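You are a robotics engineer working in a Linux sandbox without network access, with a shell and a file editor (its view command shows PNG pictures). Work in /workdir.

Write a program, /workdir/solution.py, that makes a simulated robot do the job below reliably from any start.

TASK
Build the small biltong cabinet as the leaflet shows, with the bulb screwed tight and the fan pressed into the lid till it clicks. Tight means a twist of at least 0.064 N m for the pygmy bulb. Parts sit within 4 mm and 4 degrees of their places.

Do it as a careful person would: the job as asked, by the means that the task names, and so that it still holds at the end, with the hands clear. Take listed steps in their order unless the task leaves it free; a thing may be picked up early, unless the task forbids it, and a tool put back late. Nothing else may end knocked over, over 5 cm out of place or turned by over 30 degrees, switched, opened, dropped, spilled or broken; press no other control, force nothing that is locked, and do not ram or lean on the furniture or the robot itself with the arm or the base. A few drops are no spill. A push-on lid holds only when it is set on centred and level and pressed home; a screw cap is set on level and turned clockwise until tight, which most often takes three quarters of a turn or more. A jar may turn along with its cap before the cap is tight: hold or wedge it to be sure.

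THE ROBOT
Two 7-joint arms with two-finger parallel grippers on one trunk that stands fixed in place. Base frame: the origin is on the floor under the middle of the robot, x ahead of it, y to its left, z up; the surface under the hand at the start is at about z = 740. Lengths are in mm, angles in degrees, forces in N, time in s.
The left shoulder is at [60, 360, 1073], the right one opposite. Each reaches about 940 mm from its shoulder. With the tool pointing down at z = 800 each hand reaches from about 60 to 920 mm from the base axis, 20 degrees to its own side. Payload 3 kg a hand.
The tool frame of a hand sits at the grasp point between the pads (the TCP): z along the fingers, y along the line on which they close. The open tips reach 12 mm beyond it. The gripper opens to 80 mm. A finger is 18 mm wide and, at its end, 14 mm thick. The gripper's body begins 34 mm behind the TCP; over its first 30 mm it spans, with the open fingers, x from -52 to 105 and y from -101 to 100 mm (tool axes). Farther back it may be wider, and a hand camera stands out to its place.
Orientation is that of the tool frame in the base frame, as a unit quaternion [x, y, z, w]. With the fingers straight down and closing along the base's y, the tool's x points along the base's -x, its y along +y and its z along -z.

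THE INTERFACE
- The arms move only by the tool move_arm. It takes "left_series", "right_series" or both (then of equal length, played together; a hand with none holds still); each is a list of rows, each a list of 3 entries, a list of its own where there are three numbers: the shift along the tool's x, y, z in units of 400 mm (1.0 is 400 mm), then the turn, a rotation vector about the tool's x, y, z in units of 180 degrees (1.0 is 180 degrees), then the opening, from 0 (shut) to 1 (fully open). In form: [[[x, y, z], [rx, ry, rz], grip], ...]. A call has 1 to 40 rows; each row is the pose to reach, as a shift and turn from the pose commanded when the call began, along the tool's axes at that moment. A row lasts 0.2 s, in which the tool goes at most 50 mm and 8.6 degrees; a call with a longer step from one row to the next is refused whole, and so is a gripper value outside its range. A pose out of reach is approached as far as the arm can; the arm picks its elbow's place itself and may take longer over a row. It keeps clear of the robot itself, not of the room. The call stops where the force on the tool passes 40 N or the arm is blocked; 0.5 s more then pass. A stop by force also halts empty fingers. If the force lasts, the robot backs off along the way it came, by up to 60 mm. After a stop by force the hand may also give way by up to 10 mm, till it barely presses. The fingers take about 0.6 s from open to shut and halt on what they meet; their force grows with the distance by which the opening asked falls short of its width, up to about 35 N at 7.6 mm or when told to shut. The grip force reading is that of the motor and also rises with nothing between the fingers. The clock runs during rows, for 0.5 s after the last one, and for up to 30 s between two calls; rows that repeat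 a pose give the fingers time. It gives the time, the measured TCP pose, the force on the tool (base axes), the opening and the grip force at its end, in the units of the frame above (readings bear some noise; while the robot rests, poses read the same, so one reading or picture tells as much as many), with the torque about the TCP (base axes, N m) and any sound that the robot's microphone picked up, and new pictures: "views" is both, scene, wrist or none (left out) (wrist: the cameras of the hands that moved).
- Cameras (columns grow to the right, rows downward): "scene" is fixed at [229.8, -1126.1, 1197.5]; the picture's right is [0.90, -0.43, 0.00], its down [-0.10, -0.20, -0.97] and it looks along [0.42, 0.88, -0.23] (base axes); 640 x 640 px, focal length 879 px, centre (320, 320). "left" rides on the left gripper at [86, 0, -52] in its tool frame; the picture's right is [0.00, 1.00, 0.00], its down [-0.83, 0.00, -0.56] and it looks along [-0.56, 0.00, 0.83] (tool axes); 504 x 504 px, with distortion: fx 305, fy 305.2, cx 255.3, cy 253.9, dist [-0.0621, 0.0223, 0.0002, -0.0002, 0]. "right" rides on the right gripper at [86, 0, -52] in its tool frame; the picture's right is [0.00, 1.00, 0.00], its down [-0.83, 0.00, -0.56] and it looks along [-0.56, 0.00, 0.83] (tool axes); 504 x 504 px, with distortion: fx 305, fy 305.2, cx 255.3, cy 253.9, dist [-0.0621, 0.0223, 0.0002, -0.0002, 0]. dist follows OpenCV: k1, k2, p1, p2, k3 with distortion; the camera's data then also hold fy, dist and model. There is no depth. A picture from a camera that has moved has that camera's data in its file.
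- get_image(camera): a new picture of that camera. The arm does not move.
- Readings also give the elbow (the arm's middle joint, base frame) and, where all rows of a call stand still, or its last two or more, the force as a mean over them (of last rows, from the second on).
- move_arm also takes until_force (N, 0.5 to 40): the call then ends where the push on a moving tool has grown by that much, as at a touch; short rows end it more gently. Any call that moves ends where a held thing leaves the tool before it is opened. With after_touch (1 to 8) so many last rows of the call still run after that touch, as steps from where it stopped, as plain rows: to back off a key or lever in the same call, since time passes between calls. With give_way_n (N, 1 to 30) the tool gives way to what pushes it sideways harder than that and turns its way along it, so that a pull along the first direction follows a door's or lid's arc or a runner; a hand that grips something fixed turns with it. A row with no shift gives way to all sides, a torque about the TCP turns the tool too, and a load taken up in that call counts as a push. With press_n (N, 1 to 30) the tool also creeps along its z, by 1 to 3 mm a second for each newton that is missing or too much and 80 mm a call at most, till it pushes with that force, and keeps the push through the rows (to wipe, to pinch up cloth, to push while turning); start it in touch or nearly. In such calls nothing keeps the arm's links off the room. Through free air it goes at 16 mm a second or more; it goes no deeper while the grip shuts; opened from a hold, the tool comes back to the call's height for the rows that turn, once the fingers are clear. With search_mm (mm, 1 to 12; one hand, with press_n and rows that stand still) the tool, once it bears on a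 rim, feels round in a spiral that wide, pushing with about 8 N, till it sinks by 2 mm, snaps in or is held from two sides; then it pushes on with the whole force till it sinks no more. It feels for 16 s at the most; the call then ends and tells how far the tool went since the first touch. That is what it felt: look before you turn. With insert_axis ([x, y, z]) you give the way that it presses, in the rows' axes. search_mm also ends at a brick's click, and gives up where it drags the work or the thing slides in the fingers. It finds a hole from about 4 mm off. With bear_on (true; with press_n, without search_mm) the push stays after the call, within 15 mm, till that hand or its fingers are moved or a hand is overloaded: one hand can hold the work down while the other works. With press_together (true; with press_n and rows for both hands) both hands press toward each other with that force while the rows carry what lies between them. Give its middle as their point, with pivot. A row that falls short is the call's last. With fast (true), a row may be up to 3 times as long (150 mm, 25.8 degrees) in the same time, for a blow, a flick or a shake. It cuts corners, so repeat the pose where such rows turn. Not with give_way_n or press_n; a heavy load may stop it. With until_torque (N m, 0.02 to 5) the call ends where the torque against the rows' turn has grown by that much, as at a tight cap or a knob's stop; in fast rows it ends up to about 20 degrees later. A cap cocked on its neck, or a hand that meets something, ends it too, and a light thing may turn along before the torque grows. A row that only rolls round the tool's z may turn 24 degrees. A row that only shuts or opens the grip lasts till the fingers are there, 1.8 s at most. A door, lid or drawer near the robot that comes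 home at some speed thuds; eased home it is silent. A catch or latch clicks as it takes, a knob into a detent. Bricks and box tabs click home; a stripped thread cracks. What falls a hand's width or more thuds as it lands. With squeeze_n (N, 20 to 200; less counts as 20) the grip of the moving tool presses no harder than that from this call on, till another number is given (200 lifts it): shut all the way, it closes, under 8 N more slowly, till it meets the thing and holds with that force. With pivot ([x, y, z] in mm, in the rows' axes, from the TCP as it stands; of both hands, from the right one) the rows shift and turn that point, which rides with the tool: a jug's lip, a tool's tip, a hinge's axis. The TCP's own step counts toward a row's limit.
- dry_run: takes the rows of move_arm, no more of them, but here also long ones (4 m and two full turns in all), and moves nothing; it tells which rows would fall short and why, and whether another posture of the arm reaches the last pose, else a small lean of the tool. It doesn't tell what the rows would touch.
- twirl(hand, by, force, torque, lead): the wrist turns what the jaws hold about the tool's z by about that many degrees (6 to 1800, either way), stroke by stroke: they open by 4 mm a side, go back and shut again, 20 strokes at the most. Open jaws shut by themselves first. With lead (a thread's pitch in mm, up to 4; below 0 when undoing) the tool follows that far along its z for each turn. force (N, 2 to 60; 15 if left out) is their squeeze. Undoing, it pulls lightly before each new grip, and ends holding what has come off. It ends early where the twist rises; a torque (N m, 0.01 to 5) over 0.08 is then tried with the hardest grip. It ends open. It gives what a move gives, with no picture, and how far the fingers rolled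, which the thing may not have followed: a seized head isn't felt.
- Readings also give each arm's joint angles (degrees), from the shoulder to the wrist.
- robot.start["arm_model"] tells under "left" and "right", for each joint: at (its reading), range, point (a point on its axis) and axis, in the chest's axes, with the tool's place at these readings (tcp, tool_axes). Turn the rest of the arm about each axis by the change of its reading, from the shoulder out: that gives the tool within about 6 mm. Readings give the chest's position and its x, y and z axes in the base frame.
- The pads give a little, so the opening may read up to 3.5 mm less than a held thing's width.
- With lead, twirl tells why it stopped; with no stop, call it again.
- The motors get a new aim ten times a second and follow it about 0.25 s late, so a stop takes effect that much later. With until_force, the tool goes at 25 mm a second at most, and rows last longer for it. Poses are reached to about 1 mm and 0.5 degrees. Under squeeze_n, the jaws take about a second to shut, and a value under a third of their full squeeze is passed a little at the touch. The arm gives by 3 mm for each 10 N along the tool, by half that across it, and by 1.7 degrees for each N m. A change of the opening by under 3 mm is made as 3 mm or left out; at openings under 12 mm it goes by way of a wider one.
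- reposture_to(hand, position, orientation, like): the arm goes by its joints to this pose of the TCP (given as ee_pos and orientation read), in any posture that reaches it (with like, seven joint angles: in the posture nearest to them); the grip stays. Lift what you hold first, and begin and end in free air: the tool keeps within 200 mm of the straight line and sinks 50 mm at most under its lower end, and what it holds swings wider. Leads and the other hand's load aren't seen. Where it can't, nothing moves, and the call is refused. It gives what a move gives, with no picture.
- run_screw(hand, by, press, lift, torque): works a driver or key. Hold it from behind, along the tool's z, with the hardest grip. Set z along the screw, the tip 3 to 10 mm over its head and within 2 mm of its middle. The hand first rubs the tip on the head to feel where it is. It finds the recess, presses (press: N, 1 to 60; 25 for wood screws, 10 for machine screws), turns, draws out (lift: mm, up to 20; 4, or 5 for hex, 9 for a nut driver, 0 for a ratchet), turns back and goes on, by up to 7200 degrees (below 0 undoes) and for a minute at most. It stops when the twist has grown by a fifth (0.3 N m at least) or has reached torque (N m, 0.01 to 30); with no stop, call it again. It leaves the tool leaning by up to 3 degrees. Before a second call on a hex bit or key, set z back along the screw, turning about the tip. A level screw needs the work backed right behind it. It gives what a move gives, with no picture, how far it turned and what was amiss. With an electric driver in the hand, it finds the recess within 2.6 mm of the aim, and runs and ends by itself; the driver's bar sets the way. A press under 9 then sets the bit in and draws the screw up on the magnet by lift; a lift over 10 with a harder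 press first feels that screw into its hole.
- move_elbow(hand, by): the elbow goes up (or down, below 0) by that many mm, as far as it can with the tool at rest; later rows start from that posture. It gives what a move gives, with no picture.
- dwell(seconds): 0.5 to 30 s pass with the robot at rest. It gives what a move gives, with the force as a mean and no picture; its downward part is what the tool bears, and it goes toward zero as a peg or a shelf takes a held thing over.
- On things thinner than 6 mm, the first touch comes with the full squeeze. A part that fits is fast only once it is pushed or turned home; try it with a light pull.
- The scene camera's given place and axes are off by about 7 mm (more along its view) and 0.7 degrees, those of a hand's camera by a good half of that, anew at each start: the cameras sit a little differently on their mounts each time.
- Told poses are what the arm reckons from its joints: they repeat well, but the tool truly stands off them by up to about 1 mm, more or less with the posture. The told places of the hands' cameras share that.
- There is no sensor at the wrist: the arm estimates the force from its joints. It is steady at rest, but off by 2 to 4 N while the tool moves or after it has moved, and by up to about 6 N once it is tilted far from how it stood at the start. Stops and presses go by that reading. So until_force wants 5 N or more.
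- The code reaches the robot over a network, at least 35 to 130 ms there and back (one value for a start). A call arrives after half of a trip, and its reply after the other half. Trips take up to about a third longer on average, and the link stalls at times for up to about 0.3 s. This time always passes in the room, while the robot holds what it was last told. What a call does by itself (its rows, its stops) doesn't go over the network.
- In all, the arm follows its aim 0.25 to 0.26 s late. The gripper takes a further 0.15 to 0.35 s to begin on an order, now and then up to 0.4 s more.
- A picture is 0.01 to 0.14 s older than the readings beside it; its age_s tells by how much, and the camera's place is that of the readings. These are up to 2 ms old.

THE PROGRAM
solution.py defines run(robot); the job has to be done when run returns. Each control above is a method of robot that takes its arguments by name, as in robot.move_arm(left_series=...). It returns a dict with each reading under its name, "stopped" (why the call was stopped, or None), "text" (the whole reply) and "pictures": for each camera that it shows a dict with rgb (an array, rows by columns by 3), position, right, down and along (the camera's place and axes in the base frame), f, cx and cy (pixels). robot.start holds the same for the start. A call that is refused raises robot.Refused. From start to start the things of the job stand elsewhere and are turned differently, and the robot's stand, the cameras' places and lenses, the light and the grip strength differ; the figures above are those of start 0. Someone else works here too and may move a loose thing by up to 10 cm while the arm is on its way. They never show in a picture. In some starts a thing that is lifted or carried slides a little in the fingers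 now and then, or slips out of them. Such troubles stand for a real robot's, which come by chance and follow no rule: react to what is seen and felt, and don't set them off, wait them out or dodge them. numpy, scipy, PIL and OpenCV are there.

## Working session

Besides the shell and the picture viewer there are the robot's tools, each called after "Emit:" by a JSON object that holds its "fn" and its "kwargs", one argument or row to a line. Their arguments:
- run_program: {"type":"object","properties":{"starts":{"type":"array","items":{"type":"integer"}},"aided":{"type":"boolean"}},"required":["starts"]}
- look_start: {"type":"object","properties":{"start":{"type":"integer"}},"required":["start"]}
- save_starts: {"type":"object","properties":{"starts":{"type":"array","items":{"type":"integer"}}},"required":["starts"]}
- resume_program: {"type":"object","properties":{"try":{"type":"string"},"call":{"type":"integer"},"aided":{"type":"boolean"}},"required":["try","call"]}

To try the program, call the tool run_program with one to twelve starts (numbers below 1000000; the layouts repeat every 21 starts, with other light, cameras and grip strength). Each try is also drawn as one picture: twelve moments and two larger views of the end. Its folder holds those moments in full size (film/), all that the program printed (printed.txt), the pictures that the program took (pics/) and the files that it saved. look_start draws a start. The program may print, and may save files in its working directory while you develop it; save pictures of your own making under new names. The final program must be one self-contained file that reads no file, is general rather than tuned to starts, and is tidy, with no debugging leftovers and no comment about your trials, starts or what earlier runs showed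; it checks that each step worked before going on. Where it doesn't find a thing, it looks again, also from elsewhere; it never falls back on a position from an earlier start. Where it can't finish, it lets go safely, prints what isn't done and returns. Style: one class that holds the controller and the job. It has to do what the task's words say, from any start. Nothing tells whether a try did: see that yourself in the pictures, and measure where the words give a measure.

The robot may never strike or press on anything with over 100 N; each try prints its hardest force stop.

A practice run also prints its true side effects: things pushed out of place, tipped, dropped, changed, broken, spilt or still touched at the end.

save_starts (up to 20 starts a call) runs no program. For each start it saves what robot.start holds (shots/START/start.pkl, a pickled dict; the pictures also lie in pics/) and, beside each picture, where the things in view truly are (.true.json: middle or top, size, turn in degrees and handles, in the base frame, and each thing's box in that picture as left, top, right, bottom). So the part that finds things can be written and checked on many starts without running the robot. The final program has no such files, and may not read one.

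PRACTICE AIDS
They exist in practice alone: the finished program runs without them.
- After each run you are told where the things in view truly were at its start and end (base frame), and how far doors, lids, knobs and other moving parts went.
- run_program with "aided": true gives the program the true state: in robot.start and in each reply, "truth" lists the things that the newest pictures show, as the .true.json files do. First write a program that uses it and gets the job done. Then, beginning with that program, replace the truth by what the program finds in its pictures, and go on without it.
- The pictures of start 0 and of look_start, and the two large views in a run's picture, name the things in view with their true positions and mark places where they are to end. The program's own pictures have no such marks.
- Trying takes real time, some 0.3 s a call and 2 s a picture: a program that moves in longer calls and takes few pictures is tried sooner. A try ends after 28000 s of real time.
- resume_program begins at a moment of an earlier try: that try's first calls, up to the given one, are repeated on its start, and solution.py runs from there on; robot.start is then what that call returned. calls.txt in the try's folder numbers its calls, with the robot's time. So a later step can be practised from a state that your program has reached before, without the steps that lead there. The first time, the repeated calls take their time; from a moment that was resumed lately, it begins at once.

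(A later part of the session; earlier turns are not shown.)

```bash
cd /workdir && cat src/3_vision.py
```

```text
    # ------------------------------------------------------------------ seeing

    def camera_pose(self, picture):
        axes = np.array([picture["right"], picture["down"], picture["along"]]).T
        return self.frame(picture["position"], self.turn_of(axes))

    def look(self, hand):
        """A new picture. Its camera's place also tells the tool's pose, more finely than the readings."""
        picture = self.robot.get_image(camera=hand)["pictures"][hand]
        camera = self.camera_pose(picture)
        self.mounts[hand].append(inv(self.tool[hand]) @ camera)
        mount = np.mean(self.mounts[hand], axis=0)
        self.tool[hand] = camera @ inv(self.frame(mount[:3, 3], self.turn_of(mount)))
        rgb = picture["rgb"].astype(np.float32)
        view = SimpleNamespace(hand=hand, camera=camera, tool=self.tool[hand], rgb=rgb, size=np.array(rgb.shape[1::-1]),
                               focal=np.array([picture["f"], picture.get("fy", picture["f"])]),
                               centre=np.array([picture["cx"], picture["cy"]]),
                               dist=picture.get("dist", np.zeros(5)), gripper=[], tint=None, mask=1)
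        logs = np.log(cv2.GaussianBlur(rgb, (0, 0), 1.0) + 4)
        view.chroma = logs[..., :2] - logs[..., 1:]
        if hand not in self.grey:
            self.attune(view)
        view.chroma -= self.grey[hand]
        view.gripper = self.own_boxes(hand)
        return view

    def attune(self, view):
        """Learn a camera's colour cast from the table, and its rough place on its mount from the hand's own pads."""
        spots = np.mgrid[slice(*WORKSPACE[0], 10), slice(*WORKSPACE[1], 10)].reshape(2, -1).T
        pixels = self.project(view, np.c_[spots, np.full(len(spots), TABLE)])
        columns, rows = pixels[self.in_picture(view, pixels)].astype(int).T
        self.grey[view.hand] = np.median(view.chroma[rows, columns], axis=0)
        pads = SimpleNamespace(tipped_shape=self.pad_borders(view.hand), tint=(0, 0, 0.7), symmetry=0, top=0)
        pose, quality = self.fit([view], pads, view.tool, (18, 18, 18, 0, 0, 0))
        if quality > 0.55:
            self.mount_error[view.hand] = self.frame(view.camera[:3, :3].T @ (view.tool - pose)[:3, 3])

    def own_boxes(self, hand):
        """The parts of the gripper that stand in its camera's way."""
        inner = self.width[hand] / 2 - 0.5
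        boxes = [self.box((-60, -110, -120), (36, 110, -33))]
        for side in (-1, 1):
            boxes.append(self.box((-11, side * inner, -12), (11, side * (inner + 18), 13)))
            boxes.append(self.box((-14, side * (inner + 3), -34), (14, side * (inner + 34), -6)))
        return [self.tool[hand] @ box for box in boxes]

    def project(self, view, points):
        seen = self.apply(inv(view.camera @ self.mount_error[view.hand]), points)
        x, y = (seen[..., k] / np.maximum(seen[..., 2], 1.0) for k in (0, 1))
        k1, k2, p1, p2, k3 = view.dist
        r2 = np.minimum(x * x + y * y, 3)
        gain = 1 + r2 * (k1 + r2 * (k2 + r2 * k3))
        bent = (x * gain + 2 * p1 * x * y + p2 * (r2 + 2 * x * x), y * gain + p1 * (r2 + 2 * y * y) + 2 * p2 * x * y)
        return np.stack(bent, -1) * view.focal + view.centre

    @staticmethod
    def in_picture(view, pixels):
        inside = (pixels > 5) & (pixels < view.size - 6)
        return inside[..., 0] & inside[..., 1]

    def outline(self, view, shape, hidden):
        """The samples that show as edges: their points, their inward normals in the picture, their share."""
        eye = (view.camera @ self.mount_error[view.hand])[:3, 3]
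        sight = self.unit(eye - shape[:, 0])
        facing = (sight * shape[:, 1]).sum(1)
        is_round = ~shape[:, 2].any(1)
        beside_grazing_face = np.abs((sight * shape[:, 2]).sum(1) + 0.025) < 0.025
        shows = np.where(is_round, np.abs(facing) < 0.044, (facing > 0.1) & ~beside_grazing_face)
        points, normal, inward = shape[shows].transpose(1, 0, 2)
        is_round = is_round[shows, None]
        tangent = np.cross(normal, np.where(is_round, sight[shows], inward))
        pixels, along, into = self.project(view, [points, points + tangent, points + np.where(is_round, -normal, inward)])
        across = self.unit(along - pixels)[:, ::-1] * (-1, 1)
        across *= np.where((across * (into - pixels)).sum(1) < 0, -1, 1)[:, None]
        free = self.in_picture(view, pixels)
        for box in hidden:
            to_box = inv(box)
            start, ray = self.apply(to_box, eye)[:, None], to_box[:3, :3] @ (points - eye).T + 1e-9
            walls = (-1 - start) / ray, (1 - start) / ray
            free &= np.minimum(*walls).max(0) > np.maximum(*walls).min(0, initial=0.97)
        return points[free], across[free], free.sum() / max(len(free), 1)

    def edge_maps(self, view, part):
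        """For each direction, how surely a pixel lies on an edge that has the part's tint on that side."""
        smooth = cv2.GaussianBlur(view.rgb, (0, 0), 0.9)
        level = smooth.mean(2, keepdims=True) + 25
        gx, gy = (cv2.Sobel(smooth, cv2.CV_32F, a, 1 - a, scale=1 / 8) / level for a in (1, 0))
        xx, yy, xy = ((a * b).sum(2) for a, b in ((gx, gx), (gy, gy), (gx, gy)))
        offset = (view.chroma - np.float32(part.tint[:2])) / part.tint[2]
        tinted = np.exp(-(offset * offset).sum(2) ** 2)
        maps = []
        for angle in np.arange(EDGE_DIRECTIONS) * 2 * np.pi / EDGE_DIRECTIONS:
            c, s = np.float32(np.cos(angle)), np.float32(np.sin(angle))
            across = np.abs(c * c * xx + 2 * c * s * xy + s * s * yy)
            edge = np.maximum(np.sqrt(across) - 1.5 * np.sqrt(np.abs(xx + yy - across)), 0) ** 2
            beside = np.roll(tinted, (-round(2.4 * s), -round(2.4 * c)), (0, 1))
            maps.append(255 * edge / (edge + 0.03 ** 2) * beside)
        return np.rint(maps).astype(np.uint8)

    def unexplained(self, view):
        """A mask that blots out the edges of the known things and their racks."""
        mask = np.ones(view.size[::-1], np.uint8)
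        edges = np.array([np.linspace(a, b, 6) for a, b in combinations(CORNERS, 2) if (a != b).sum() == 1])
        for thing, pose in self.things() + self.racks:
            cv2.polylines(mask, np.int32(self.project(view, self.apply(pose @ thing.box, edges))), False, 0, 7)
        return mask

    def layers(self, view, part, slack):
        """Edge maps that forgive a miss of about so many pixels."""
        if view.tint != part.tint:
            view.tint, view.maps = part.tint, {0: self.edge_maps(view, part) * view.mask}
        if slack not in view.maps:
            disc = cv2.getStructuringElement(cv2.MORPH_ELLIPSE, (2 * slack - 1,) * 2)
            view.maps[slack] = np.array([cv2.GaussianBlur(cv2.dilate(layer, disc), (0, 0), slack * 0.5)
                                         for layer in view.maps[0]])
        return view.maps[slack]

    def scores(self, view, maps, points, across, moves):
        """How well an outline lies on the edge maps after each of the given moves."""
        pick = np.linspace(0, len(points) - 1, min(len(points), 120)).astype(int)
        layers = np.rint(np.arctan2(across[pick, 1], across[pick, 0]) * EDGE_DIRECTIONS / (2 * np.pi)).astype(int)
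        pixels = self.project(view, (moves[:, :3] @ np.c_[points[pick], np.ones(len(pick))].T).transpose(0, 2, 1))
        columns, rows = np.rint(pixels.clip(0, view.size - 1)).astype(int).transpose(2, 0, 1)
        return (maps[layers % EDGE_DIRECTIONS, rows, columns] * self.in_picture(view, pixels)).mean(1) / 255

    def find_edges(self, view, points, across, reach):
        """The strongest change of colour within so many pixels across each sample."""
        steps = np.arange(-reach - 1.5, reach + 1.6, 0.5)
        pixels = self.project(view, points)
        beside = np.array([-1, 0, 1.0])[:, None, None, None] * (across[:, ::-1] * (-1, 1))[:, None]
        spots = pixels[:, None] + steps[:, None] * across[:, None] + beside
        colour = np.stack([map_coordinates(view.rgb[..., k], [spots[..., 1], spots[..., 0]], order=1, mode="nearest")
                           for k in range(3)], -1).mean(0)
        change = norm(colour[:, 4:] + colour[:, 3:-1] - colour[:, 1:-3] - colour[:, :-4], axis=-1) / 2
        best = change[:, 1:-1].argmax(1) + 1
        before, peak, after = (change[np.arange(len(best)), best + k] for k in (-1, 0, 1))
        shift = steps[best + 2] + 0.25 * (before - after) / np.minimum(before - 2 * peak + after, -1e-6)
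        weight = (peak >= np.maximum(before, after)) * peak ** 2 / (peak ** 2 + 12 ** 2)
        return pixels + (shift * (weight > 0))[:, None] * across, weight

    def refine(self, sights, pivot, spread, reaches, start):
        """Robust least squares on edges. A sight is (view, shape, boxes that hide it, whether it may move).

        Six unknowns move the shapes about the pivot and six more the camera on its mount;
        spread tells how far each may plausibly go."""
        prior = np.diag(4 / np.maximum(spread, 1e-3) ** 2)
        x = np.array(start, float)

        def posed(values):
            move = pivot @ self.frame(values[:3], values[3:6]) @ inv(pivot)
            mount = self.frame(values[6:9], values[9:])
            return [(SimpleNamespace(**{**vars(view), "camera": view.camera @ mount}), move if moves else np.eye(4))
                    for view, _, _, moves in sights]

        def misses(values):
            return np.concatenate([((self.project(view, self.apply(move, points)) - edges) * across).sum(1)
                                   for (view, move), (points, across, edges, _) in zip(posed(values), matches)])

        for reach in reaches:
            matches = []
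            for (view, move), (_, shape, hidden, _) in zip(posed(x), sights):
                points, across, _ = self.outline(view, self.moved(move, shape), hidden)
                matches.append((self.apply(inv(move), points), across, *self.find_edges(view, points, across, reach)))
            miss, strength = misses(x), np.concatenate([match[3] for match in matches])
            slopes = np.stack([(misses(x + step) - miss) / 0.01 for step in np.eye(12) * 0.01], 1)
            change = np.zeros(12)
            for scale in np.geomspace(reach, max(0.4, reach / 8), 6):
                weight = 4 * strength / (1 + ((miss + slopes @ change) / scale) ** 2) ** 2
                change = -np.linalg.solve(slopes.T @ (slopes * weight[:, None]) + prior,
                                          slopes.T @ (weight * miss) + prior @ x)
            x += change
        return x

    def things(self):
        """All parts whose poses are known, but for the one in the hand."""
        return self.loose + [(part, self.cabinet @ place) for part, place in self.built]

    def screens(self, view, part, pose):
        """The boxes that may hide some of a part: the gripper, the other parts, the racks."""
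        others = self.things()
        if self.load and self.load.part is not part:
            others.append((self.load.part, self.load_pose()))
        boxes = [at @ other.box for other, at in others if norm(self.centre(other, at) - self.centre(part, pose)) > 15]
        if not self.is_upright(pose):
            boxes += [at @ rack.box for rack, at in self.racks]
        elif part.top > 100:
            boxes.append(self.box((0, -1000, 0), (2000, 1000, TABLE + 45)))
        return view.gripper + boxes

    def outlines(self, views, part, pose):
        """The part's outline in those of the pictures that show some of it."""
        shape = self.shape_at(part, pose)
        outlines = [(view, *self.outline(view, shape, self.screens(view, part, pose))) for view in views]
        return [outline for outline in outlines if len(outline[1]) >= 12]

    def support(self, outlines, part, slack, moves):
        """How well the pictures bear out an outline after each of the moves (0 to 1)."""
        total = sum(share * self.scores(view, self.layers(view, part, slack), points, across, moves)
                    for view, points, across, share in outlines)
        return total / sum(share for *_, share in outlines) if outlines else np.zeros(len(moves))

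    def quality(self, views, part, pose):
        return self.support(self.outlines(views, part, pose), part, 1, np.eye(4)[None])[0]

    def fit(self, views, part, pose, spread, pivot=None, slack=3):
        """The part's pose near a guess, and how well the pictures bear it out.

        spread is how far the guess may be off: shifts along and turns about the pivot's axes."""
        pivot = pose if pivot is None else pivot
        spread, outlines = np.array(spread, float), self.outlines(views, part, pose)
        spread[5] *= part.symmetry > 0 or abs(pivot[:3, 2] @ pose[:3, 2]) < 0.9
        if not outlines:
            return pose, 0.0
        tries = self.random.uniform(-1, 1, (1500, 6)) * self.random.uniform(0.3, 1.3, (1500, 1)).clip(0, 1)
        for forgiven, steps in ((slack, (0.2, 0.12)), (slack // 3, (0.1, 0.05, 0.03))):
            for step in steps:
                moves = pivot @ self.frame(tries[:, :3] * spread[:3], tries[:, 3:] * spread[3:]) @ inv(pivot)
                merit = self.support(outlines, part, forgiven, moves) - 0.01 * (tries * tries).sum(1)
                best = tries[np.argsort(-merit)[:25]]
                tries = np.r_[best, np.repeat(best, 20, 0) + self.random.normal(0, step, (500, 6))].clip(-1, 1)
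        sights = [(view, self.shape_at(part, pose), self.screens(view, part, pose), True) for view, *_ in outlines]
        x = self.refine(sights, pivot, np.r_[spread, np.zeros(6)], (2, 1.5, 1), np.r_[best[0] * spread, np.zeros(6)])
        pose = pivot @ self.frame(x[:3], x[3:6]) @ inv(pivot) @ pose
        return pose, self.quality(views, part, pose)

    def fit_resting(self, view, part, pose, shift, turn):
        """A fit of a part whose height is known from what it rests on. The shift may be a pair: along it and across."""
        pivot = self.frame((*self.centre(part, pose)[:2], pose[2, 3]), (0, 0, self.yaw_of(pose)))
        found, quality = self.fit([view], part, pose, (*np.broadcast_to(shift, 2), 2, 0, 0, turn), pivot)
        return self.raised(found, pose[2, 3] - found[2, 3]), quality

    def prominence(self, view, part, pose):
        """One if the picture has the part's top and most of its outline in plain sight, else less."""
        share = self.outline(view, self.shape_at(part, pose), self.screens(view, part, pose))[2]
        return min(1, share / 0.5) * self.in_picture(view, self.project(view, self.apply(pose, (0, 0, part.top))))

    def guesses(self, view, part, rest, count, slack=3):
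        """Where in the workspace the picture may show the part, resting in the given way: the best few poses."""
        layers = self.layers(view, part, slack)
        size = norm(rest[:2, :3] @ part.box[:3, :3])
        step = slack * (4 / 3 if size > 50 else 1)
        shifts = np.mgrid[-48:48:step, -48:48:step, :1].reshape(3, -1).T
        moves = self.frame(shifts, np.zeros_like(shifts))
        yaws = np.arange(0, max(part.symmetry, 1) if self.is_upright(rest) else 360, min(15, 110 * slack / size))
        hidden = view.gripper + self.screens(view, part, rest)[::-1][:int(part.top > 100 and self.is_upright(rest))]
        guesses = []
        for tile in np.mgrid[slice(*WORKSPACE[0], 96), slice(*WORKSPACE[1], 96), :1].reshape(3, -1).T + (40, 40, 0):
            seen = self.in_picture(view, self.project(view, tile + shifts + (0, 0, self.apply(rest, part.bulk)[:, 2].max())))
            away = min(norm(tile[:2] - SHOULDER[hand][:2]) for hand in getattr(part, "hands", SHOULDER))
            if seen.mean() < 0.2 or norm(tile[:2] - view.camera[:2, 3]) > 440 or away > 930:
                continue
            for yaw in yaws:
                pose = self.frame(tile, (0, 0, yaw)) @ rest
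                points, across, share = self.outline(view, self.shape_at(part, pose), hidden)
                if share < 0.3:
                    continue
                few = slice(None, None, len(points) // 12 + 1)
                likely = moves[np.argsort(-self.scores(view, layers, points[few], across[few], moves) * seen)[:40]]
                merit = self.scores(view, layers, points, across, likely) * min(1, share / 0.6)
                guesses += [(merit[k], likely[k] @ pose) for k in np.argsort(-merit)[:6] if merit[k] > 0.25]
        poses = []
        for _, pose in sorted(guesses, key=lambda guess: -guess[0]):
            if len(poses) < count and all(norm((pose - other)[:3, 3]) > 8 + size / 5 for other in poses):
                poses.append(pose)
        return poses

    def search(self, view, part, height, count=1):
        """Where the picture shows the part standing at a height: (pose, quality)s, the best first."""
        fits = [self.fit_resting(view, part, pose, 8, 300 / norm(part.size[:2]))
                for pose in self.guesses(view, part, self.frame((0, 0, height)), 3 * count + 1)]
        return sorted([(pose, quality * self.prominence(view, part, pose)) for pose, quality in fits], key=lambda hit: -hit[1])

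    def search_fallen(self, views, part, floor):
        """Where the pictures together show a part that may lie or lean anyhow, near a height: (pose, quality)s."""
        depths, guesses = self.frame(np.outer(np.arange(-70, 36, 5), (0, 0, 1)), np.zeros((22, 3))), []
        for tilt, view in product((0, 35, 65, 90), views):
            rest = self.frame(turn=(0, tilt, 0) if part.name == "rod" else (tilt, 0, 0))
            bulk = self.apply(rest, part.bulk)
            rest = self.frame((*-bulk.mean(0)[:2], floor + 10 - bulk[:, 2].min())) @ rest
            for guess in self.guesses(view, part, rest, 12, 6):
                sight = self.camera_towards(view, self.centre(part, guess))
                nearer = (self.frame(-lift * sight[:3, 2]) @ guess for lift in (0, 20, 40))
                for pose in islice((pose for pose in nearer if self.is_vacant(part, pose, touching=True)), 1):
                    sight, outlines = self.camera_towards(view, self.centre(part, pose)), self.outlines(views, part, pose)
                    merit = self.support(outlines, part, 9, sight @ depths @ inv(sight)).max()
                    guesses.append((merit * self.coverage(outlines), pose, sight))
        tried, hits = [], []
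        for _, pose, sight in sorted(guesses, key=lambda guess: -guess[0]):
            if len(hits) < 24 and sum(norm(other - sight[:3, 3]) < 50 for other in tried) < 6:
                tried.append(sight[:3, 3])
                hits.append(self.fit_free(views, part, self.fit(views, part, pose, (12, 12, 70, 25, 25, 8), sight, 9)[0]))
        return hits

    @staticmethod
    def coverage(outlines):
        """One if at least two pictures show a part well, else less."""
        return min(1, sorted([0, 0] + [share for *_, share in outlines])[-2] / 0.5)

    def camera_towards(self, view, point):
        """A frame at the point whose z runs along the camera's line of sight to it."""
        turn = Rotation.align_vectors([point - view.camera[:3, 3]], [(0, 0, 1)])[0]
        return self.frame(point, turn.as_rotvec(degrees=True))

    def fit_free(self, views, part, pose):
        """A fit in all six ways."""
        pivot = pose @ self.frame(part.box[:3, 3])
        pose, quality = self.fit(views, part, pose, np.r_[6, 6, 6, np.minimum(25, 400 / part.radii)], pivot)
        return pose, quality * self.coverage(self.outlines(views, part, pose))
```

```bash
cd /workdir && cat src/4_motion.py
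```

```text
    # ------------------------------------------------------------------ moving

    def read(self, reply):
        for hand in SHOULDER:
            turn = Rotation.from_quat(reply[hand + "_orientation"]).as_rotvec(degrees=True)
            self.tool[hand] = self.frame(reply[hand + "_ee_pos"], turn)
            self.width[hand], self.joints[hand] = reply[hand + "_gripper_width"], reply[hand + "_joint angles"]
        self.sounds += str(reply.get("heard", ""))
        return reply

    def call(self, control, **arguments):
        """One call to the robot. A load that has left the fingers ends the step."""
        try:
            reply = self.read(getattr(self.robot, control)(**arguments))
        except self.robot.Refused as refusal:
            raise RuntimeError(f"a move was refused: {refusal}") from refusal
        load = self.load
        if load and ("left the tool" in str(reply["stopped"]) or self.width[load.hand] < 0.6 * load.part.jaws[0]):
            self.lost[load.part.name], self.load = self.load_pose(), None
            self.set_jaws(load.hand, load.part.jaws[1])
            raise RuntimeError(f"the {load.part.name} slipped out of the fingers")
        return reply

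    def attitude(self, heading, pitch=0, roll=0):
        """Fingers down with the camera looking along the heading, then leant about the tool's y and x."""
        return (self.frame(turn=(0, 0, heading)) @ FINGERS_DOWN
                @ self.frame(turn=(0, -pitch, 0)) @ self.frame(turn=(roll, 0, 0)))

    @staticmethod
    def bearing(hand, pose):
        x, y, _ = pose[:3, 3] - SHOULDER[hand]
        return np.degrees(np.arctan2(y, x))

    def lean_of(self, pose):
        """The turn about the base's x and y that takes fingers pointing down to those of a tool pose."""
        return self.unit(np.array([pose[1, 2], -pose[0, 2]])) * np.degrees(np.arccos(min(1, -pose[2, 2])))

    def split(self, hand, pose):
        """A tool pose as position, lean and heading; the heading is counted from the middle of the wrist's range."""
        lean, middle = self.lean_of(pose), self.bearing(hand, pose) + ROLL_MIDDLE[hand]
        heading = middle + self.wrapped(self.yaw_of(self.frame(turn=(*-lean, 0)) @ pose @ FINGERS_DOWN) - middle)
        return np.r_[pose[:3, 3], lean, heading]

    def path(self, hand, goal, step, eased=False):
        """Poses from here to the goal, turning the way round that the wrist allows."""
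        start = self.split(hand, self.tool[hand])
        change = self.split(hand, goal) - start
        count = int(max(norm(change[:3]) / step, (norm(change[3:5]) + abs(change[5])) / 8)) + 1
        strides = np.r_[1 / 3, 2 / 3, np.ones(max(count - 2, 0)), 2 / 3, 1 / 3] if eased else np.ones(count)
        states = start + np.outer(np.cumsum(strides) / strides.sum(), change)
        return [self.frame(state[:3], (*state[3:5], 0)) @ self.attitude(state[5]) for state in states]

    def rows(self, hand, poses):
        return {hand + "_series": [[(shift[:3, 3] / 400).tolist(), (self.turn_of(shift) / 180).tolist(), self.opening[hand] / 80]
                                   for shift in inv(self.tool[hand]) @ np.array(poses)]}

    def play(self, hand, poses, **options):
        return self.call("move_arm", **self.rows(hand, poses), **options)

    def move(self, hand, goal, step, **options):
        """Go straight to the goal, in as many calls as it takes. Tells whether the arm was stopped."""
        for _ in range(8):
            poses = self.path(hand, goal, step, eased=not options)
            turning = norm(self.split(hand, goal)[3:] - self.split(hand, self.tool[hand])[3:]) > 140
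            batch = poses[:18 if turning else 40]
            stopped = bool(self.play(hand, batch, **options)["stopped"])
            if stopped or len(batch) == len(poses):
                break
        return stopped

    def go(self, hand, goal, step=PACE):
        """A move through free air, seen through to its end. A load is carried gently."""
        step = min(step, CARRYING_PACE) if self.holds(hand) else step
        for _ in range(3):
            miss = inv(self.tool[hand]) @ goal
            if norm(miss[:3, 3]) < 2.5 and norm(self.turn_of(miss)) < 1.2:
                return
            if self.move(hand, goal, step):
                raise RuntimeError("the hand met something on its way")
        if norm(self.tool[hand][:3, 3] - goal[:3, 3]) > 10:
            raise RuntimeError("the hand doesn't get there")

    def set_jaws(self, hand, opening, **options):
        self.opening[hand] = opening
        self.play(hand, [self.tool[hand]] * 3, **options)

    def overreach(self, hand, pose):
        """How far a tool pose lies beyond the arm's reach; below zero within it."""
        wrist = self.apply(pose, (0, 0, -207)) - SHOULDER[hand]
        along = wrist @ pose[:3, 2]
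        return np.hypot(along, norm(wrist - along * pose[:3, 2]) - 88) - REACH

    def wrist(self, hand, pose):
        """The wrist's frame at a tool pose: level, with x pointing away from the shoulder."""
        flange = pose @ self.frame((0, 0, -207))
        outward, lean = self.frame(turn=(0, 0, self.bearing(hand, flange))), self.frame(turn=(*self.lean_of(pose), 0))
        return self.frame(flange[:3, 3] - 88 * (lean @ outward)[:3, 0]) @ outward

    def backbend(self, hand, pose):
        """How far the hand is bent outwards from the line of the forearm, which it can be by little."""
        wrist = self.wrist(hand, pose)
        back, _, up = self.apply(inv(wrist), SHOULDER[hand])
        span, pointing = np.hypot(back, up), wrist[:3, :3].T @ pose[:3, 2]
        elbow = np.arccos(np.clip((FOREARM ** 2 + span ** 2 - UPPER_ARM ** 2) / (2 * FOREARM * span), -1, 1))
        return np.degrees(np.arctan2(up, -back) + elbow + np.arcsin(pointing[0])) - 78

    def in_reach(self, hand, pose):
        """The pose, drawn towards the shoulder as far as the arm needs."""
        inward = self.frame(2 * self.unit((SHOULDER[hand] - pose[:3, 3]) * (1, 1, 0)))
        for _ in range(200):
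            if self.overreach(hand, pose) > 0:
                pose = inward @ pose
        return pose

    def strain(self, hand, pose, heading):
        """How awkward a tool pose is for the arm, given the best heading; infinite if it is out of range."""
        state, beyond = self.split(hand, pose), self.overreach(hand, pose)
        roll = state[5] - self.bearing(hand, pose)
        if beyond > 4 or abs(roll - ROLL_MIDDLE[hand]) > 150:
            return np.inf
        cramp = np.clip(self.backbend(hand, pose), 0, 30)
        return 0.1 * abs(self.wrapped(roll - heading)) + 0.5 * norm(state[3:5]) + max(0, beyond + 14) + cramp

    def body_boxes(self, hand, pose):
        """The room that the gripper's body, its camera, the wrist and the forearm take, in the frame of the tool."""
        forearm = self.wrist(hand, pose) @ self.frame(turn=(0, 15, 0)) @ self.box((-200, -160, -60), (55, 85, 60))
        return [self.box((-52, -101, -280), (45, 101, -34)), self.box((45, -45, -280), (105, 45, -34)),
                self.box((-65, -65, -280), (65, 65, -100)), inv(pose) @ forearm]

    def finger_box(self, opening):
        return self.box((-10, -opening / 2 - 15, -34), (10, opening / 2 + 15, 12))

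    def obstacles(self, things):
        """Points that fill these things and line the table's edge."""
        edge = np.linspace((TABLE_EDGE, WORKSPACE[1][0], TABLE), (TABLE_EDGE, WORKSPACE[1][1], TABLE), 100)
        return np.concatenate([edge] + [self.apply(pose, thing.bulk) for thing, pose in things])

    def clearance(self, pose, boxes, points):
        """The least distance from boxes that ride with the tool to the points and to the table."""
        table, gaps = self.box((TABLE_EDGE, -2000, 0), (2000, 2000, TABLE)), []
        for box in pose @ np.array(boxes):
            corners = self.apply(box, CORNERS)
            near = ((points > corners.min(0) - 40) & (points < corners.max(0) + 40)).all(1)
            gaps += [self.outside(table, corners).min(), self.outside(box, points[near]).min(initial=40)]
        return min(gaps)

    def room(self, hand, pose, points, *boxes):
        """The clearance of a hand's body at a pose, and of further boxes that ride with it."""
        return self.clearance(pose, self.body_boxes(hand, pose) + list(boxes), points)

    def cross(self, hand, goal, floor):
        """Go to over the goal in level stretches, no higher over the floor than the things on the way demand."""
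        tip, sag = (self.load.held @ self.load.part.box, 12) if self.holds(hand) else (self.finger_box(80), 0)
        points = self.obstacles(self.things() + self.racks)
        poses = [self.raised(pose, -pose[2, 3]) for pose in [self.tool[hand], *self.path(hand, goal, 20)]]
        needs = np.full(len(poses), float(floor))
        for k, pose in enumerate(poses):
            while self.room(hand, self.raised(pose, needs[k] - sag), points, tip) < 20:
                needs[k] += 12
        needs = np.minimum(np.maximum.accumulate(needs), np.maximum.accumulate(needs[::-1])[::-1])
        levels = np.maximum(needs[:-1], needs[1:])
        for level, stretch in groupby(range(len(levels)), levels.__getitem__):
            stretch = list(stretch)
            for pose in (poses[stretch[0]], poses[stretch[-1] + 1]):
                self.go(hand, self.in_reach(hand, self.raised(pose, level)))

    def holds(self, hand):
        return bool(self.load) and self.load.hand == hand

    def unwind(self, hand):
        """Rise, and take the first posture again if the arm has wound its upper joints against each other."""
        if np.abs(self.joints[hand][0:3:2]).max() > WOUND and not self.holds(hand):
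            state = self.split(hand, self.tool[hand])
            self.move(hand, self.in_reach(hand, self.frame((*state[:2], PARKED[hand][2] + 30)) @ self.attitude(state[5])), 30)
            self.call("reposture_to", hand=hand, position=list(PARKED[hand]), like=list(self.first_posture[hand]),
                      orientation=Rotation.from_matrix(FINGERS_DOWN[:3, :3]).as_quat().tolist())

    def fly(self, hand, goal):
        """Carry a load low, and an empty hand high. A steep lean is taken up and given up aloft, on the spot."""
        if norm(self.lean_of(self.tool[hand])) < 55:
            self.unwind(hand)
        states = np.array([self.split(hand, pose) for pose in (self.tool[hand], goal)])
        floor = states[:, 2].min() if self.holds(hand) else max(TRAVEL_HEIGHT, *states[:, 2])
        for x, y, _, *lean, heading in states:
            if norm(lean) > 55 and norm((states[1] - states[0])[3:5]) > 30:
                floor = TRAVEL_HEIGHT
                self.cross(hand, self.frame((x, y, floor)) @ self.attitude(heading), floor)
        self.cross(hand, goal, floor)
        self.go(hand, self.in_reach(hand, goal))

    def park(self, hand):
        if norm(self.tool[hand][:3, 3] - PARKED[hand]) > 20:
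            self.fly(hand, self.frame(PARKED[hand]) @ self.attitude(0))

    def travel(self, hand, goal):
        self.park("left" if hand == "right" else "right")
        self.fly(hand, goal)

    def aimed(self, hand, target, distance, attitude):
        """The tool pose from which the camera looks at the target."""
        return self.in_reach(hand, self.frame(target - self.apply(attitude @ self.mounts[hand][0], (0, 0, distance))) @ attitude)

    def view_from(self, hand, target, distance, turn):
        """A picture of the target from one side, and from further off where the hand has no room."""
        attitude = self.attitude(self.bearing(hand, self.frame(target)) + turn)
        points = self.obstacles(self.things())
        while self.room(hand, self.aimed(hand, target, distance, attitude), points, self.finger_box(80)) < 30:
            distance += 15
        self.travel(hand, self.aimed(hand, target, distance, attitude))
        return self.look(hand)

    def can_follow(self, hand, poses):
        """Whether the arm, as it reckons itself, gets through these poses from where it is."""
        return "every row is in reach" in self.robot.dry_run(**self.rows(hand, poses))["text"]
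```

```bash
cd /workdir && sed -n 1,400p src/5_job.py
```

```text
    # ------------------------------------------------------------------ finding the parts

    def missing(self, part):
        """How many of a kind are neither built in nor known to lie somewhere."""
        needed = sum(name == part.name for name, _, _ in STEPS) or 1
        return needed - sum(other is part for other, _ in self.loose + self.built)

    def scan(self, views, parts):
        """Note the missing parts that the pictures show where nothing else is known to be, the surest first."""
        hits = [(quality - part.sure, view, part, pose) for view in views for part in parts if self.missing(part)
                for pose, quality in self.search(view, part, TABLE + part.rest, self.missing(part))]
        for margin, view, part, pose in sorted(hits, key=lambda hit: -hit[0]):
            if margin > -0.15 and self.missing(part) and self.is_vacant(part, pose):
                pose, quality = self.fit_resting(view, part, pose, 12, 2)
                if quality * self.prominence(view, part, pose) > part.sure and self.is_vacant(part, pose):
                    self.loose.append((part, pose))

    def is_vacant(self, part, pose, touching=False):
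        """Whether a part at a pose keeps clear of all known things, or at least does no more than touch them."""
        shrink, margin, share = (0.4, -1, 0.3) if touching else (0, 6, 0.1)
        bulk = self.apply(pose, part.bulk + shrink * (part.box[:3, 3] - part.bulk))
        return all(np.mean(self.outside(at @ other.box, bulk) < max(margin, 7 - min(other.size[:2]))) < share
                   for other, at in self.things())

    def sweep(self, stations):
        views = []
        for hand, position, heading, pitch in stations:
            self.travel(hand, self.frame(position) @ self.attitude(heading, pitch))
            views.append(self.look(hand))
        return views

    def survey(self):
        """Sweep over the table, from other sides each time, till no part is missing."""
        parts = [self.parts[name] for name in HANDLING]
        for stations in SWEEPS:
            if any(self.missing(part) for part in parts):
                self.scan(self.sweep(stations), parts)
        self.racks = [(part.rack, pose) for part, pose in self.loose if part.rack]

    def views_round(self, target, distance):
        hand = "left" if target[1] > 60 else "right"
        self.opening[hand] = 80
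        return [self.view_from(hand, target, distance, turn) for turn in (-70, 0, 70)]

    def lookouts(self, part):
        """Pictures in which to search for a stray part, and the height at which: about where it was last, on top of the
        cabinet, and all over the table."""
        last = self.lost.get(part.name)
        places = [] if last is None else [((*self.centre(part, last)[:2], TABLE + 30), TABLE)]
        if not self.missing_in_cabinet("post"):
            top = self.apply(self.cabinet, (0, 0, self.parts["frame"].top))
            above = last is not None and self.outside(self.cabinet @ self.box((-80, -105, 150), (80, 105, 500)), last[:3, 3]) < 0
            places.insert(0 if above else 1, (top, top[2]))
        for target, floor in places:
            yield self.views_round(target, 340 if floor == TABLE else 260), floor
        for stations in SWEEPS:
            yield self.sweep(stations), TABLE

    def recover(self, part):
        """Find a part that has gone astray, however it lies. A doubtful find counts only once there is no clear one."""
        clear = min(part.sure + 0.06, 0.58)
        finds = [(clear - 0.03, None)]
        for guess in self.sightings(part):
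            finds.append(self.confirm(part, guess))
            if finds[-1][0] > clear:
                break
        pose = max(finds, key=lambda find: find[0])[1]
        if pose is None:
            raise LookupError(f"no {part.name} is to be seen")
        self.loose.append((part, self.settled(part, pose)))
        self.lost.pop(part.name, None)

    def sightings(self, part):
        """Poses at which a stray part may be, the likeliest few from each lookout."""
        last, tried = self.lost.get(part.name), []
        for views, floor in self.lookouts(part):
            for view in views:
                view.mask = self.unexplained(view)
            standing = [pose for view in views for pose, _ in self.search(view, part, floor + part.rest)[:1]]
            hits = [self.fit_free(views, part, pose) for pose in standing + [last] * (last is not None)]
            hits = sorted(hits + self.search_fallen(views, part, floor), key=lambda hit: -hit[1])
            for guess in islice((pose for pose, quality in hits if quality > 0.25 and self.is_new_find(part, pose, tried)), 3):
                tried.append(guess)
                yield guess

    def is_new_find(self, part, pose, tried):
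        middle = self.centre(part, pose)
        return (middle[0] < WORKSPACE[0][1] + 20 and self.is_vacant(part, pose, touching=True)
                and all(norm(middle - self.centre(part, other)) > 8 for other in tried))

    def confirm(self, part, guess):
        """Look closely at what may be the part, or the part another way round: how well it is borne out, and its pose."""
        views = self.views_round(self.centre(part, guess), 160 + part.radii.max())
        turns = [(0, 0, 0)] * 2 + [(0, 180, 0)] * 2 + {"clear panel": [(0, 90, 0)] * 2, "post": [(0, 0, 45)]}.get(part.name, [])
        fits = [self.fit_free(views, part, guess @ self.turned(part, turn)) for turn in turns]
        pose, quality = max(fits, key=lambda fit: fit[1] + 0.02 * fit[0][2, 2])
        return quality * self.is_vacant(part, pose, touching=True), pose

    def settled(self, part, pose):
        """A measured pose, made level and set on the table where it is nearly so."""
        poses = [pose @ end for end in part.ends]
        if part.name == "rod" or not part.symmetry:
            poses = [pose @ self.frame(turn=np.eye(3)[0 if part.symmetry else 2] * turn) for turn in range(360)]
        pose = max(poses, key=lambda pose: pose[2, 2] + pose[2, 1] * (not part.symmetry))
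        axis = np.abs(pose[2, :3]).argmax()
        tilt = np.degrees(np.cross(np.eye(3)[axis] * np.sign(pose[2, axis]), pose[2, :3]))
        if norm(tilt) < 4:
            pose = pose @ self.turned(part, -tilt)
        gap = self.apply(pose, part.bulk)[:, 2].min() - TABLE
        return self.raised(pose, -gap * (gap < 3.5))

    def landmark(self):
        """What shows best of the cabinet as far as it is built, and its place in it."""
        places = {part.name: place for part, place in self.built}
        if "lid" in places:
            return self.parts["lid"], places["lid"]
        return self.parts["base" if self.missing_in_cabinet("post") else "frame"], np.eye(4)

    def missing_in_cabinet(self, name):
        return sum(step[0] == name for step in STEPS) - sum(part.name == name for part, _ in self.built)

    def see_cabinet(self, view):
        """Measure anew where the cabinet stands. Tells whether the picture shows it about where it was."""
        part, place = self.landmark()
        pose, quality = self.fit_resting(view, part, self.cabinet @ place, 7, 3)
        if quality > 0.8 * part.sure:
            self.cabinet = pose @ inv(place)
        return quality > 0.8 * part.sure

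    def find_cabinet(self, hand):
        """Look at the cabinet from above, from several sides if need be, and search for it if it was moved."""
        part, place = self.landmark()
        for turn in (0, 50, -50):
            view = self.view_from(hand, self.apply(self.cabinet @ place, (0, 0, part.top)), 250, turn)
            if self.see_cabinet(view):
                return
            built, self.built = self.built, []
            hits = self.search(view, part, (self.cabinet @ place)[2, 3])
            self.built = built
            for pose, quality in hits[:1]:
                if quality > part.sure:
                    self.cabinet = self.nearest_turn(part, pose, self.cabinet @ place) @ inv(place)
                    return
        raise RuntimeError("the cabinet is not to be seen")

    def nearest_turn(self, part, pose, wanted):
        """Of the poses that look the same, the one that is turned most like the wanted one."""
        turn = self.yaw_of(inv(pose) @ wanted)
        return pose @ self.frame(turn=(0, 0, turn - self.wrapped(turn, part.symmetry or 1e-3)))

    def calibrate(self, hand):
        """Find how a camera truly sits on its mount, from views of the base and of the hand's own pads."""
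        base, views = self.parts["base"], []
        self.opening[hand] = 80
        self.find_cabinet(hand)
        for distance, heading, pitch, roll in CALIBRATION_VIEWS:
            attitude = self.attitude(self.bearing(hand, self.cabinet) + heading, pitch, roll)
            pose = self.aimed(hand, self.apply(self.cabinet, (0, 0, base.top)), distance, attitude)
            if self.room(hand, pose, self.obstacles(self.things())) > 30:
                self.go(hand, pose)
                views.append(self.look(hand))
        spread = np.array([10, 10, 2, 0, 0, 3, 8, 8, 8, 1.5, 1.5, 1.5])
        shape = self.moved(self.cabinet, base.shape)
        sights = [(view, shape, self.screens(view, base, self.cabinet), True) for view in views]
        x = self.refine(sights, self.cabinet, spread, (8, 5, 3, 2), np.zeros(12))
        sights += [(view, self.moved(view.tool, self.pad_borders(hand)), [], False) for view in views[:4]]
        x = self.refine(sights, self.cabinet, spread, (6, 4, 3, 2, 1.5), x)
        pose, rough = self.cabinet @ self.frame(x[:3], x[3:6]), self.mount_error[hand]
        self.mount_error[hand] = rough @ self.frame(x[6:9], x[9:])
        if min(self.quality([view], base, pose) for view in views) < PLAUSIBLE:
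            self.mount_error[hand] = rough
            raise RuntimeError("the pictures of the base disagree")
        self.cabinet = pose

    # ------------------------------------------------------------------ picking up and letting go

    def grips(self, part, stray):
        """How a part may be gripped: the spot, the hand as it comes and once the part has yielded, the jaws, a cost."""
        (offset, height, _), (axis, most), (width, opening, _) = part.grip, part.lean, part.jaws
        for lean in np.linspace(-most, most, 2 * (most // 3) + 1):
            pitch, roll = lean * axis, lean * (1 - axis)
            yield (-offset, 0, height), self.attitude(0, pitch, roll), self.attitude(0, pitch), opening, 2 * abs(roll), False
        twists = np.unique(np.outer((-1, 0, 1), part.yielding), axis=0)
        for spot, pitch, twist, skew in product(part.spare_spots * stray, range(-150, 151, 10), twists, (0, -SKEW, SKEW)):
            coming = self.frame(turn=twist) @ self.attitude(0, pitch) @ self.frame(turn=(0, 0, skew))
            cost = 0.6 * abs(pitch + 10) + 0.2 * norm(np.subtract(spot, part.spare_spots[0])) + norm(twist) + abs(skew)
            opening = min(80, width + 9 + 0.25 * norm(twist) + 0.55 * abs(skew))
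            yield spot, coming, self.attitude(0, pitch), opening, 20 + cost, True

    def grasps(self, part, pose):
        """The ways to take a part that are within an arm's range, each with its cost."""
        rounds = [self.frame(turn=(0, 0, heading)) for heading in range(0, 360, part.grip[2])]
        for spot, coming, shut, opening, cost, spare in self.grips(part, not self.is_laid_out(part, pose)):
            fingers = self.apply(self.finger_box(opening), CORNERS)
            for end, pivot in product(part.ends, rounds @ self.frame(spot)):
                tool = pose @ end @ pivot @ coming
                if tool[2, 2] > (-0.4 if spare else 0.1):
                    continue
                depth = TABLE + 0.5 - self.apply(tool, fingers)[:, 2].min()
                back = max(4 * spare, depth / -tool[2, 2] if tool[2, 2] < -0.4 else 0)
                if back > 9.5:
                    continue
                back = self.frame((0, 0, -back))
                for hand in SHOULDER:
                    foreign = 8 * part.hands.index(hand) if hand in part.hands else 15 if spare else 150
                    strain = self.strain(hand, tool @ back, part.heading)
                    if strain < np.inf:
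                        yield SimpleNamespace(part=part, hand=hand, tool=end @ pivot @ coming @ back, opening=opening,
                                              held=inv(pivot @ shut @ back), pivot=inv(shut @ back), spare=spare,
                                              cost=cost + foreign + strain)

    def choose_grasp(self, part, pose):
        """The easiest way to take a part that keeps clear of the other things; None if there is none."""
        others, racks, own = (self.obstacles(things) for things in (self.things(), self.racks, [(part, pose)]))
        best = SimpleNamespace(cost=1e3)
        for way in sorted(self.grasps(part, pose), key=lambda way: way.cost):
            tool, fingers = pose @ way.tool, self.finger_box(way.opening)
            if way.cost > best.cost:
                break
            gap = self.outside(tool @ fingers, others).min() + 1
            for points, allowance in ((own, 4), (others, -3)):
                gap = min(gap, self.room(way.hand, tool, points) + allowance) if gap > 0 else gap
            if gap > 0:
                way.cost += 2 * max(0, 15 - gap) + 60 * (gap < 4) + 8 * max(0, -self.room(way.hand, tool, racks, fingers))
                if way.cost < best.cost and (self.is_laid_out(part, pose) or self.gets_to(way.hand, tool)):
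                    best = way
        return best if best.cost < 1e3 else None

    def gets_to(self, hand, tool):
        """Whether the arm can come down from aloft to a leaning tool pose."""
        state = self.split(hand, tool)
        if norm(state[3:5]) < 25:
            return True
        aloft = self.in_reach(hand, self.frame((*state[:2], TRAVEL_HEIGHT)) @ self.attitude(state[5]))
        return self.can_follow(hand, self.path(hand, aloft, 100)[::-4][::-1] + [tool @ self.frame((0, 0, -45)), tool])

    def standoff(self, part):
        """How far from its grasp the hand stands to see a part whole."""
        return max(part.top - part.grip[1], 0) + 55 + 0.5 * norm(part.size[:2])

    def next_loose(self, part):
        """The pose of the loose part of a kind to take next: a stray one first, and else the nearest."""
        if part.name in self.lost or not any(other is part for other, _ in self.loose):
            self.recover(part)
        ranks = {k: (self.is_laid_out(part, pose), norm(pose[:3, 3] - SHOULDER[part.hands[0]]))
                 for k, (other, pose) in enumerate(self.loose) if other is part}
        return self.loose.pop(min(ranks, key=ranks.get))[1]

    def is_laid_out(self, part, pose):
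        return self.is_upright(pose) and abs(pose[2, 3] - TABLE - part.rest) < 4

    def see_loose(self, view, part, pose):
        """A closer measurement of a loose part. From afar, a post's turn can hardly be told; nor edge on, a panel's end."""
        turns = (0, 12, -12, 24, -24, 36, -36) if part.name == "post" else [0]
        shift = (2.5 if "panel" in part.name else 15, 15)
        fits = [self.fit_resting(view, part, pose @ self.frame(turn=(0, 0, turn)), shift, 7) for turn in turns]
        return max(fits, key=lambda fit: fit[1])

    def fetch(self, part):
        """Get a part into a hand the way it is fitted, standing it up or drawing it out first if it has fallen."""
        missed = np.zeros(3)
        for _ in range(14):
            pose = self.lost[part.name] = self.next_loose(part)
            way, middle = self.choose_grasp(part, pose), self.centre(part, pose)
            wedged = norm(middle - missed) < 5 and not self.is_laid_out(part, pose)
            if (wedged or not way) and self.slide_out(part, pose):
                missed = np.zeros(3)
            elif not way:
                raise LookupError(f"the {part.name} can't be reached")
            elif not self.pick(way, pose):
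                missed = middle
            elif way.spare:
                self.free_hands()
            else:
                return
        raise LookupError(f"the {part.name} can't be taken")

    def pick(self, way, pose):
        """Pick up a part, looking before the hand goes down and again before it shuts. Tells whether it is held."""
        hand, part, stands = way.hand, way.part, self.is_upright(pose)
        (width, _, squeeze), self.opening[hand] = part.jaws, way.opening
        back = way.tool @ self.frame((0, 0, -self.standoff(part) if stands else -45))
        self.travel(hand, pose @ back)
        if stands:
            view, expected = self.look(hand), pose
            pose, quality = self.see_loose(view, part, expected)
            if quality < 0.7 * part.sure:
                return self.look_again(view, part)
            if norm(self.turn_of(inv(expected) @ pose)) > 8:
                self.loose.append((part, pose))
                del self.lost[part.name]
                return False
            self.go(hand, self.in_reach(hand, pose @ back))
        if self.close_in(way, pose):
            self.set_jaws(hand, 0, squeeze_n=squeeze)
            if abs(self.width[hand] - width) < 3:
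                self.load, way.true_grip, way.origin = way, way.held, pose if stands and not way.spare else None
                del self.lost[part.name]
                self.go(hand, self.raised(self.tool[hand], 40), 15)
                return True
            self.set_jaws(hand, way.opening)
        self.go(hand, self.in_reach(hand, pose @ back), 20)
        return False

    def look_again(self, view, part):
        """A part that is not where it was may stand elsewhere in the same picture."""
        known = len(self.loose)
        self.scan([view] * (part.rest == 0), [part])
        if len(self.loose) > known:
            del self.lost[part.name]
        return False

    def way_out(self, part, pose):
        """The level shift that brings a part furthest into the open and within reach; lengthwise if it could roll."""
        bulk, boxes = self.apply(pose, part.bulk), [at @ thing.box for thing, at in self.things() + self.racks]
        axis = pose[:2, 0 if part.name == "rod" else 2]
        rolls = (part.name == "rod" or not part.symmetry) and norm(axis) > 0.5
        merits = [(-np.inf, np.zeros(3))]
        for angle in np.arctan2(*axis[::-1]) + np.radians((-8, 0, 8, 172, 180, 188) if rolls else range(0, 360, 30)):
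            shifts = np.outer(range(0, 91, 10), (np.cos(angle), np.sin(angle), 0))
            gaps = [min(bulk[:, 0].min() + shift[0] - TABLE_EDGE, *(self.outside(box, bulk + shift).min() for box in boxes))
                    for shift in shifts]
            for shift, gap in takewhile(lambda step: step[1] > min(gaps[0], 0) - 3, zip(shifts[1:], gaps[1:])):
                above = self.frame(bulk.mean(0) + shift) @ FINGERS_DOWN
                beyond = min(self.overreach(hand, above) for hand in SHOULDER)
                merits.append((min(gap, 35) - max(0, beyond + 15) - 0.05 * norm(shift), shift))
        return max(merits, key=lambda merit: merit[0])[1]

    def drag_plan(self, part, pose):
        """The moves by which to draw a part out, and the spots where the fingertips may press on it.

        A panel goes to the clearing, and once it lies flat there, on to the table's edge."""
        middle = self.centre(part, pose)
        if "panel" not in part.name or abs(pose[2, 1]) < 0.5:
            spots = middle + np.outer((0, -0.6, 0.6), pose[:3, :3] @ max(part.box[:3, :3], key=norm))
            return [self.frame(self.way_out(part, pose))], spots
        way = np.r_[CLEARING - middle[:2], 0]
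        if middle[2] > TABLE + 5 or norm(way) > 95:
            spots = self.apply(pose, list(product((0, -30, 30), [0], (84, 50, 118, 20, 148))))
            return [self.frame(way * min(1, 160 / norm(way)))], spots
        turn = self.wrapped(OVERHANG[1] - np.degrees(np.arctan2(pose[1, 2], pose[0, 2])), 360 / len(part.ends))
        stops = (CLEARING, 0), (CLEARING, turn), (OVERHANG[0], turn)
        return [self.frame((*place, middle[2]), (0, 0, turn)) @ self.frame(-middle) for place, turn in stops], [middle]

    def slide_out(self, part, pose):
        """Draw a part that can't be gripped along under the fingertips. Tells whether the hand has room for that."""
        moves, spots = self.drag_plan(part, pose)
        middle, bulk, is_panel = self.centre(part, pose), self.apply(pose, part.bulk), "panel" in part.name
        options = []
        for spot, hand, heading, pitch in product(spots, SHOULDER, range(0, 360, 10), (0, -20, 20, 40)):
            top = bulk[norm((bulk - spot)[:, :2], axis=1) < 10, 2].max(initial=spot[2])
            tool = self.frame((*spot[:2], top)) @ self.attitude(heading, pitch) @ self.frame((0, 0, -12))
            tools = [tool] + [move @ tool for move in moves]
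            aslant = abs(tool[:3, 1] @ pose[:3, 1]) * is_panel
            cost = sum(self.strain(hand, tool, 0) for tool in tools) + 0.3 * norm(spot - middle) + 150 * aslant
            if cost < np.inf:
                options.append((cost, hand, tools))
        points = self.obstacles(self.things())
        for _, hand, tools in sorted(options, key=lambda option: option[0]):
            if min(self.room(hand, tool, points) for tool in tools) > 8:
                self.opening[hand] = 44 * is_panel
                self.drag(hand, part, pose, tools)
                return True
        return False

    def drag(self, hand, part, pose, tools):
        """Press on a part at the first tool pose, and draw it along level through the others."""
        self.travel(hand, self.raised(tools[0], 25))
        if self.move(hand, self.raised(tools[0], -25), 2, until_force=6):
            grip = self.tool[hand]
            flat = self.centre(part, pose)[2] < TABLE + 5
            for tool in tools[1:]:
                goal = self.raised(tool, self.tool[hand][2, 3] - tool[2, 3])
                if self.move(hand, goal, 10 if flat else 2.5, press_n=10 if "panel" in part.name else 6):
                    break
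            self.lost[part.name] = self.tool[hand] @ inv(grip) @ pose
        self.go(hand, self.raised(self.tool[hand], 40), 15)

    def close_in(self, way, pose):
        """Bring the open fingers round a part. Tells whether they got there and it still stands between them."""
        hand, part, grasp = way.hand, way.part, pose @ way.tool
        self.move(hand, grasp @ self.frame((0, 0, -max(part.top - part.grip[1], 0) - 22)), 5, until_force=8)
        self.move(hand, grasp, 4, until_force=8)
        if norm(self.tool[hand][:3, 3] - grasp[:3, 3]) > 4:
            return False
        return part.rest > 0 or self.fit_resting(self.look(hand), part, pose, 4, 2)[1] > PLAUSIBLE

    def see_load(self, view):
        """Measure how the load lies in the fingers. The further it seems to have moved, the clearer that must be."""
        load, part, fits = self.load, self.load.part, []
        for guess, leeway, doubt in self.panel_guesses(view) if "panel" in part.name else self.slide_guesses():
            spread = np.array(part.play) * (1, 1, leeway, 1, leeway, 1)
            pose, quality = self.fit([view], part, guess, spread, view.tool @ load.pivot)
            fits.append((quality - doubt, pose))
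        quality, pose = max(fits, key=lambda fit: fit[0])
        if quality > PLAUSIBLE:
            load.held = inv(view.tool) @ pose
        return quality > PLAUSIBLE

    def slide_guesses(self):
```

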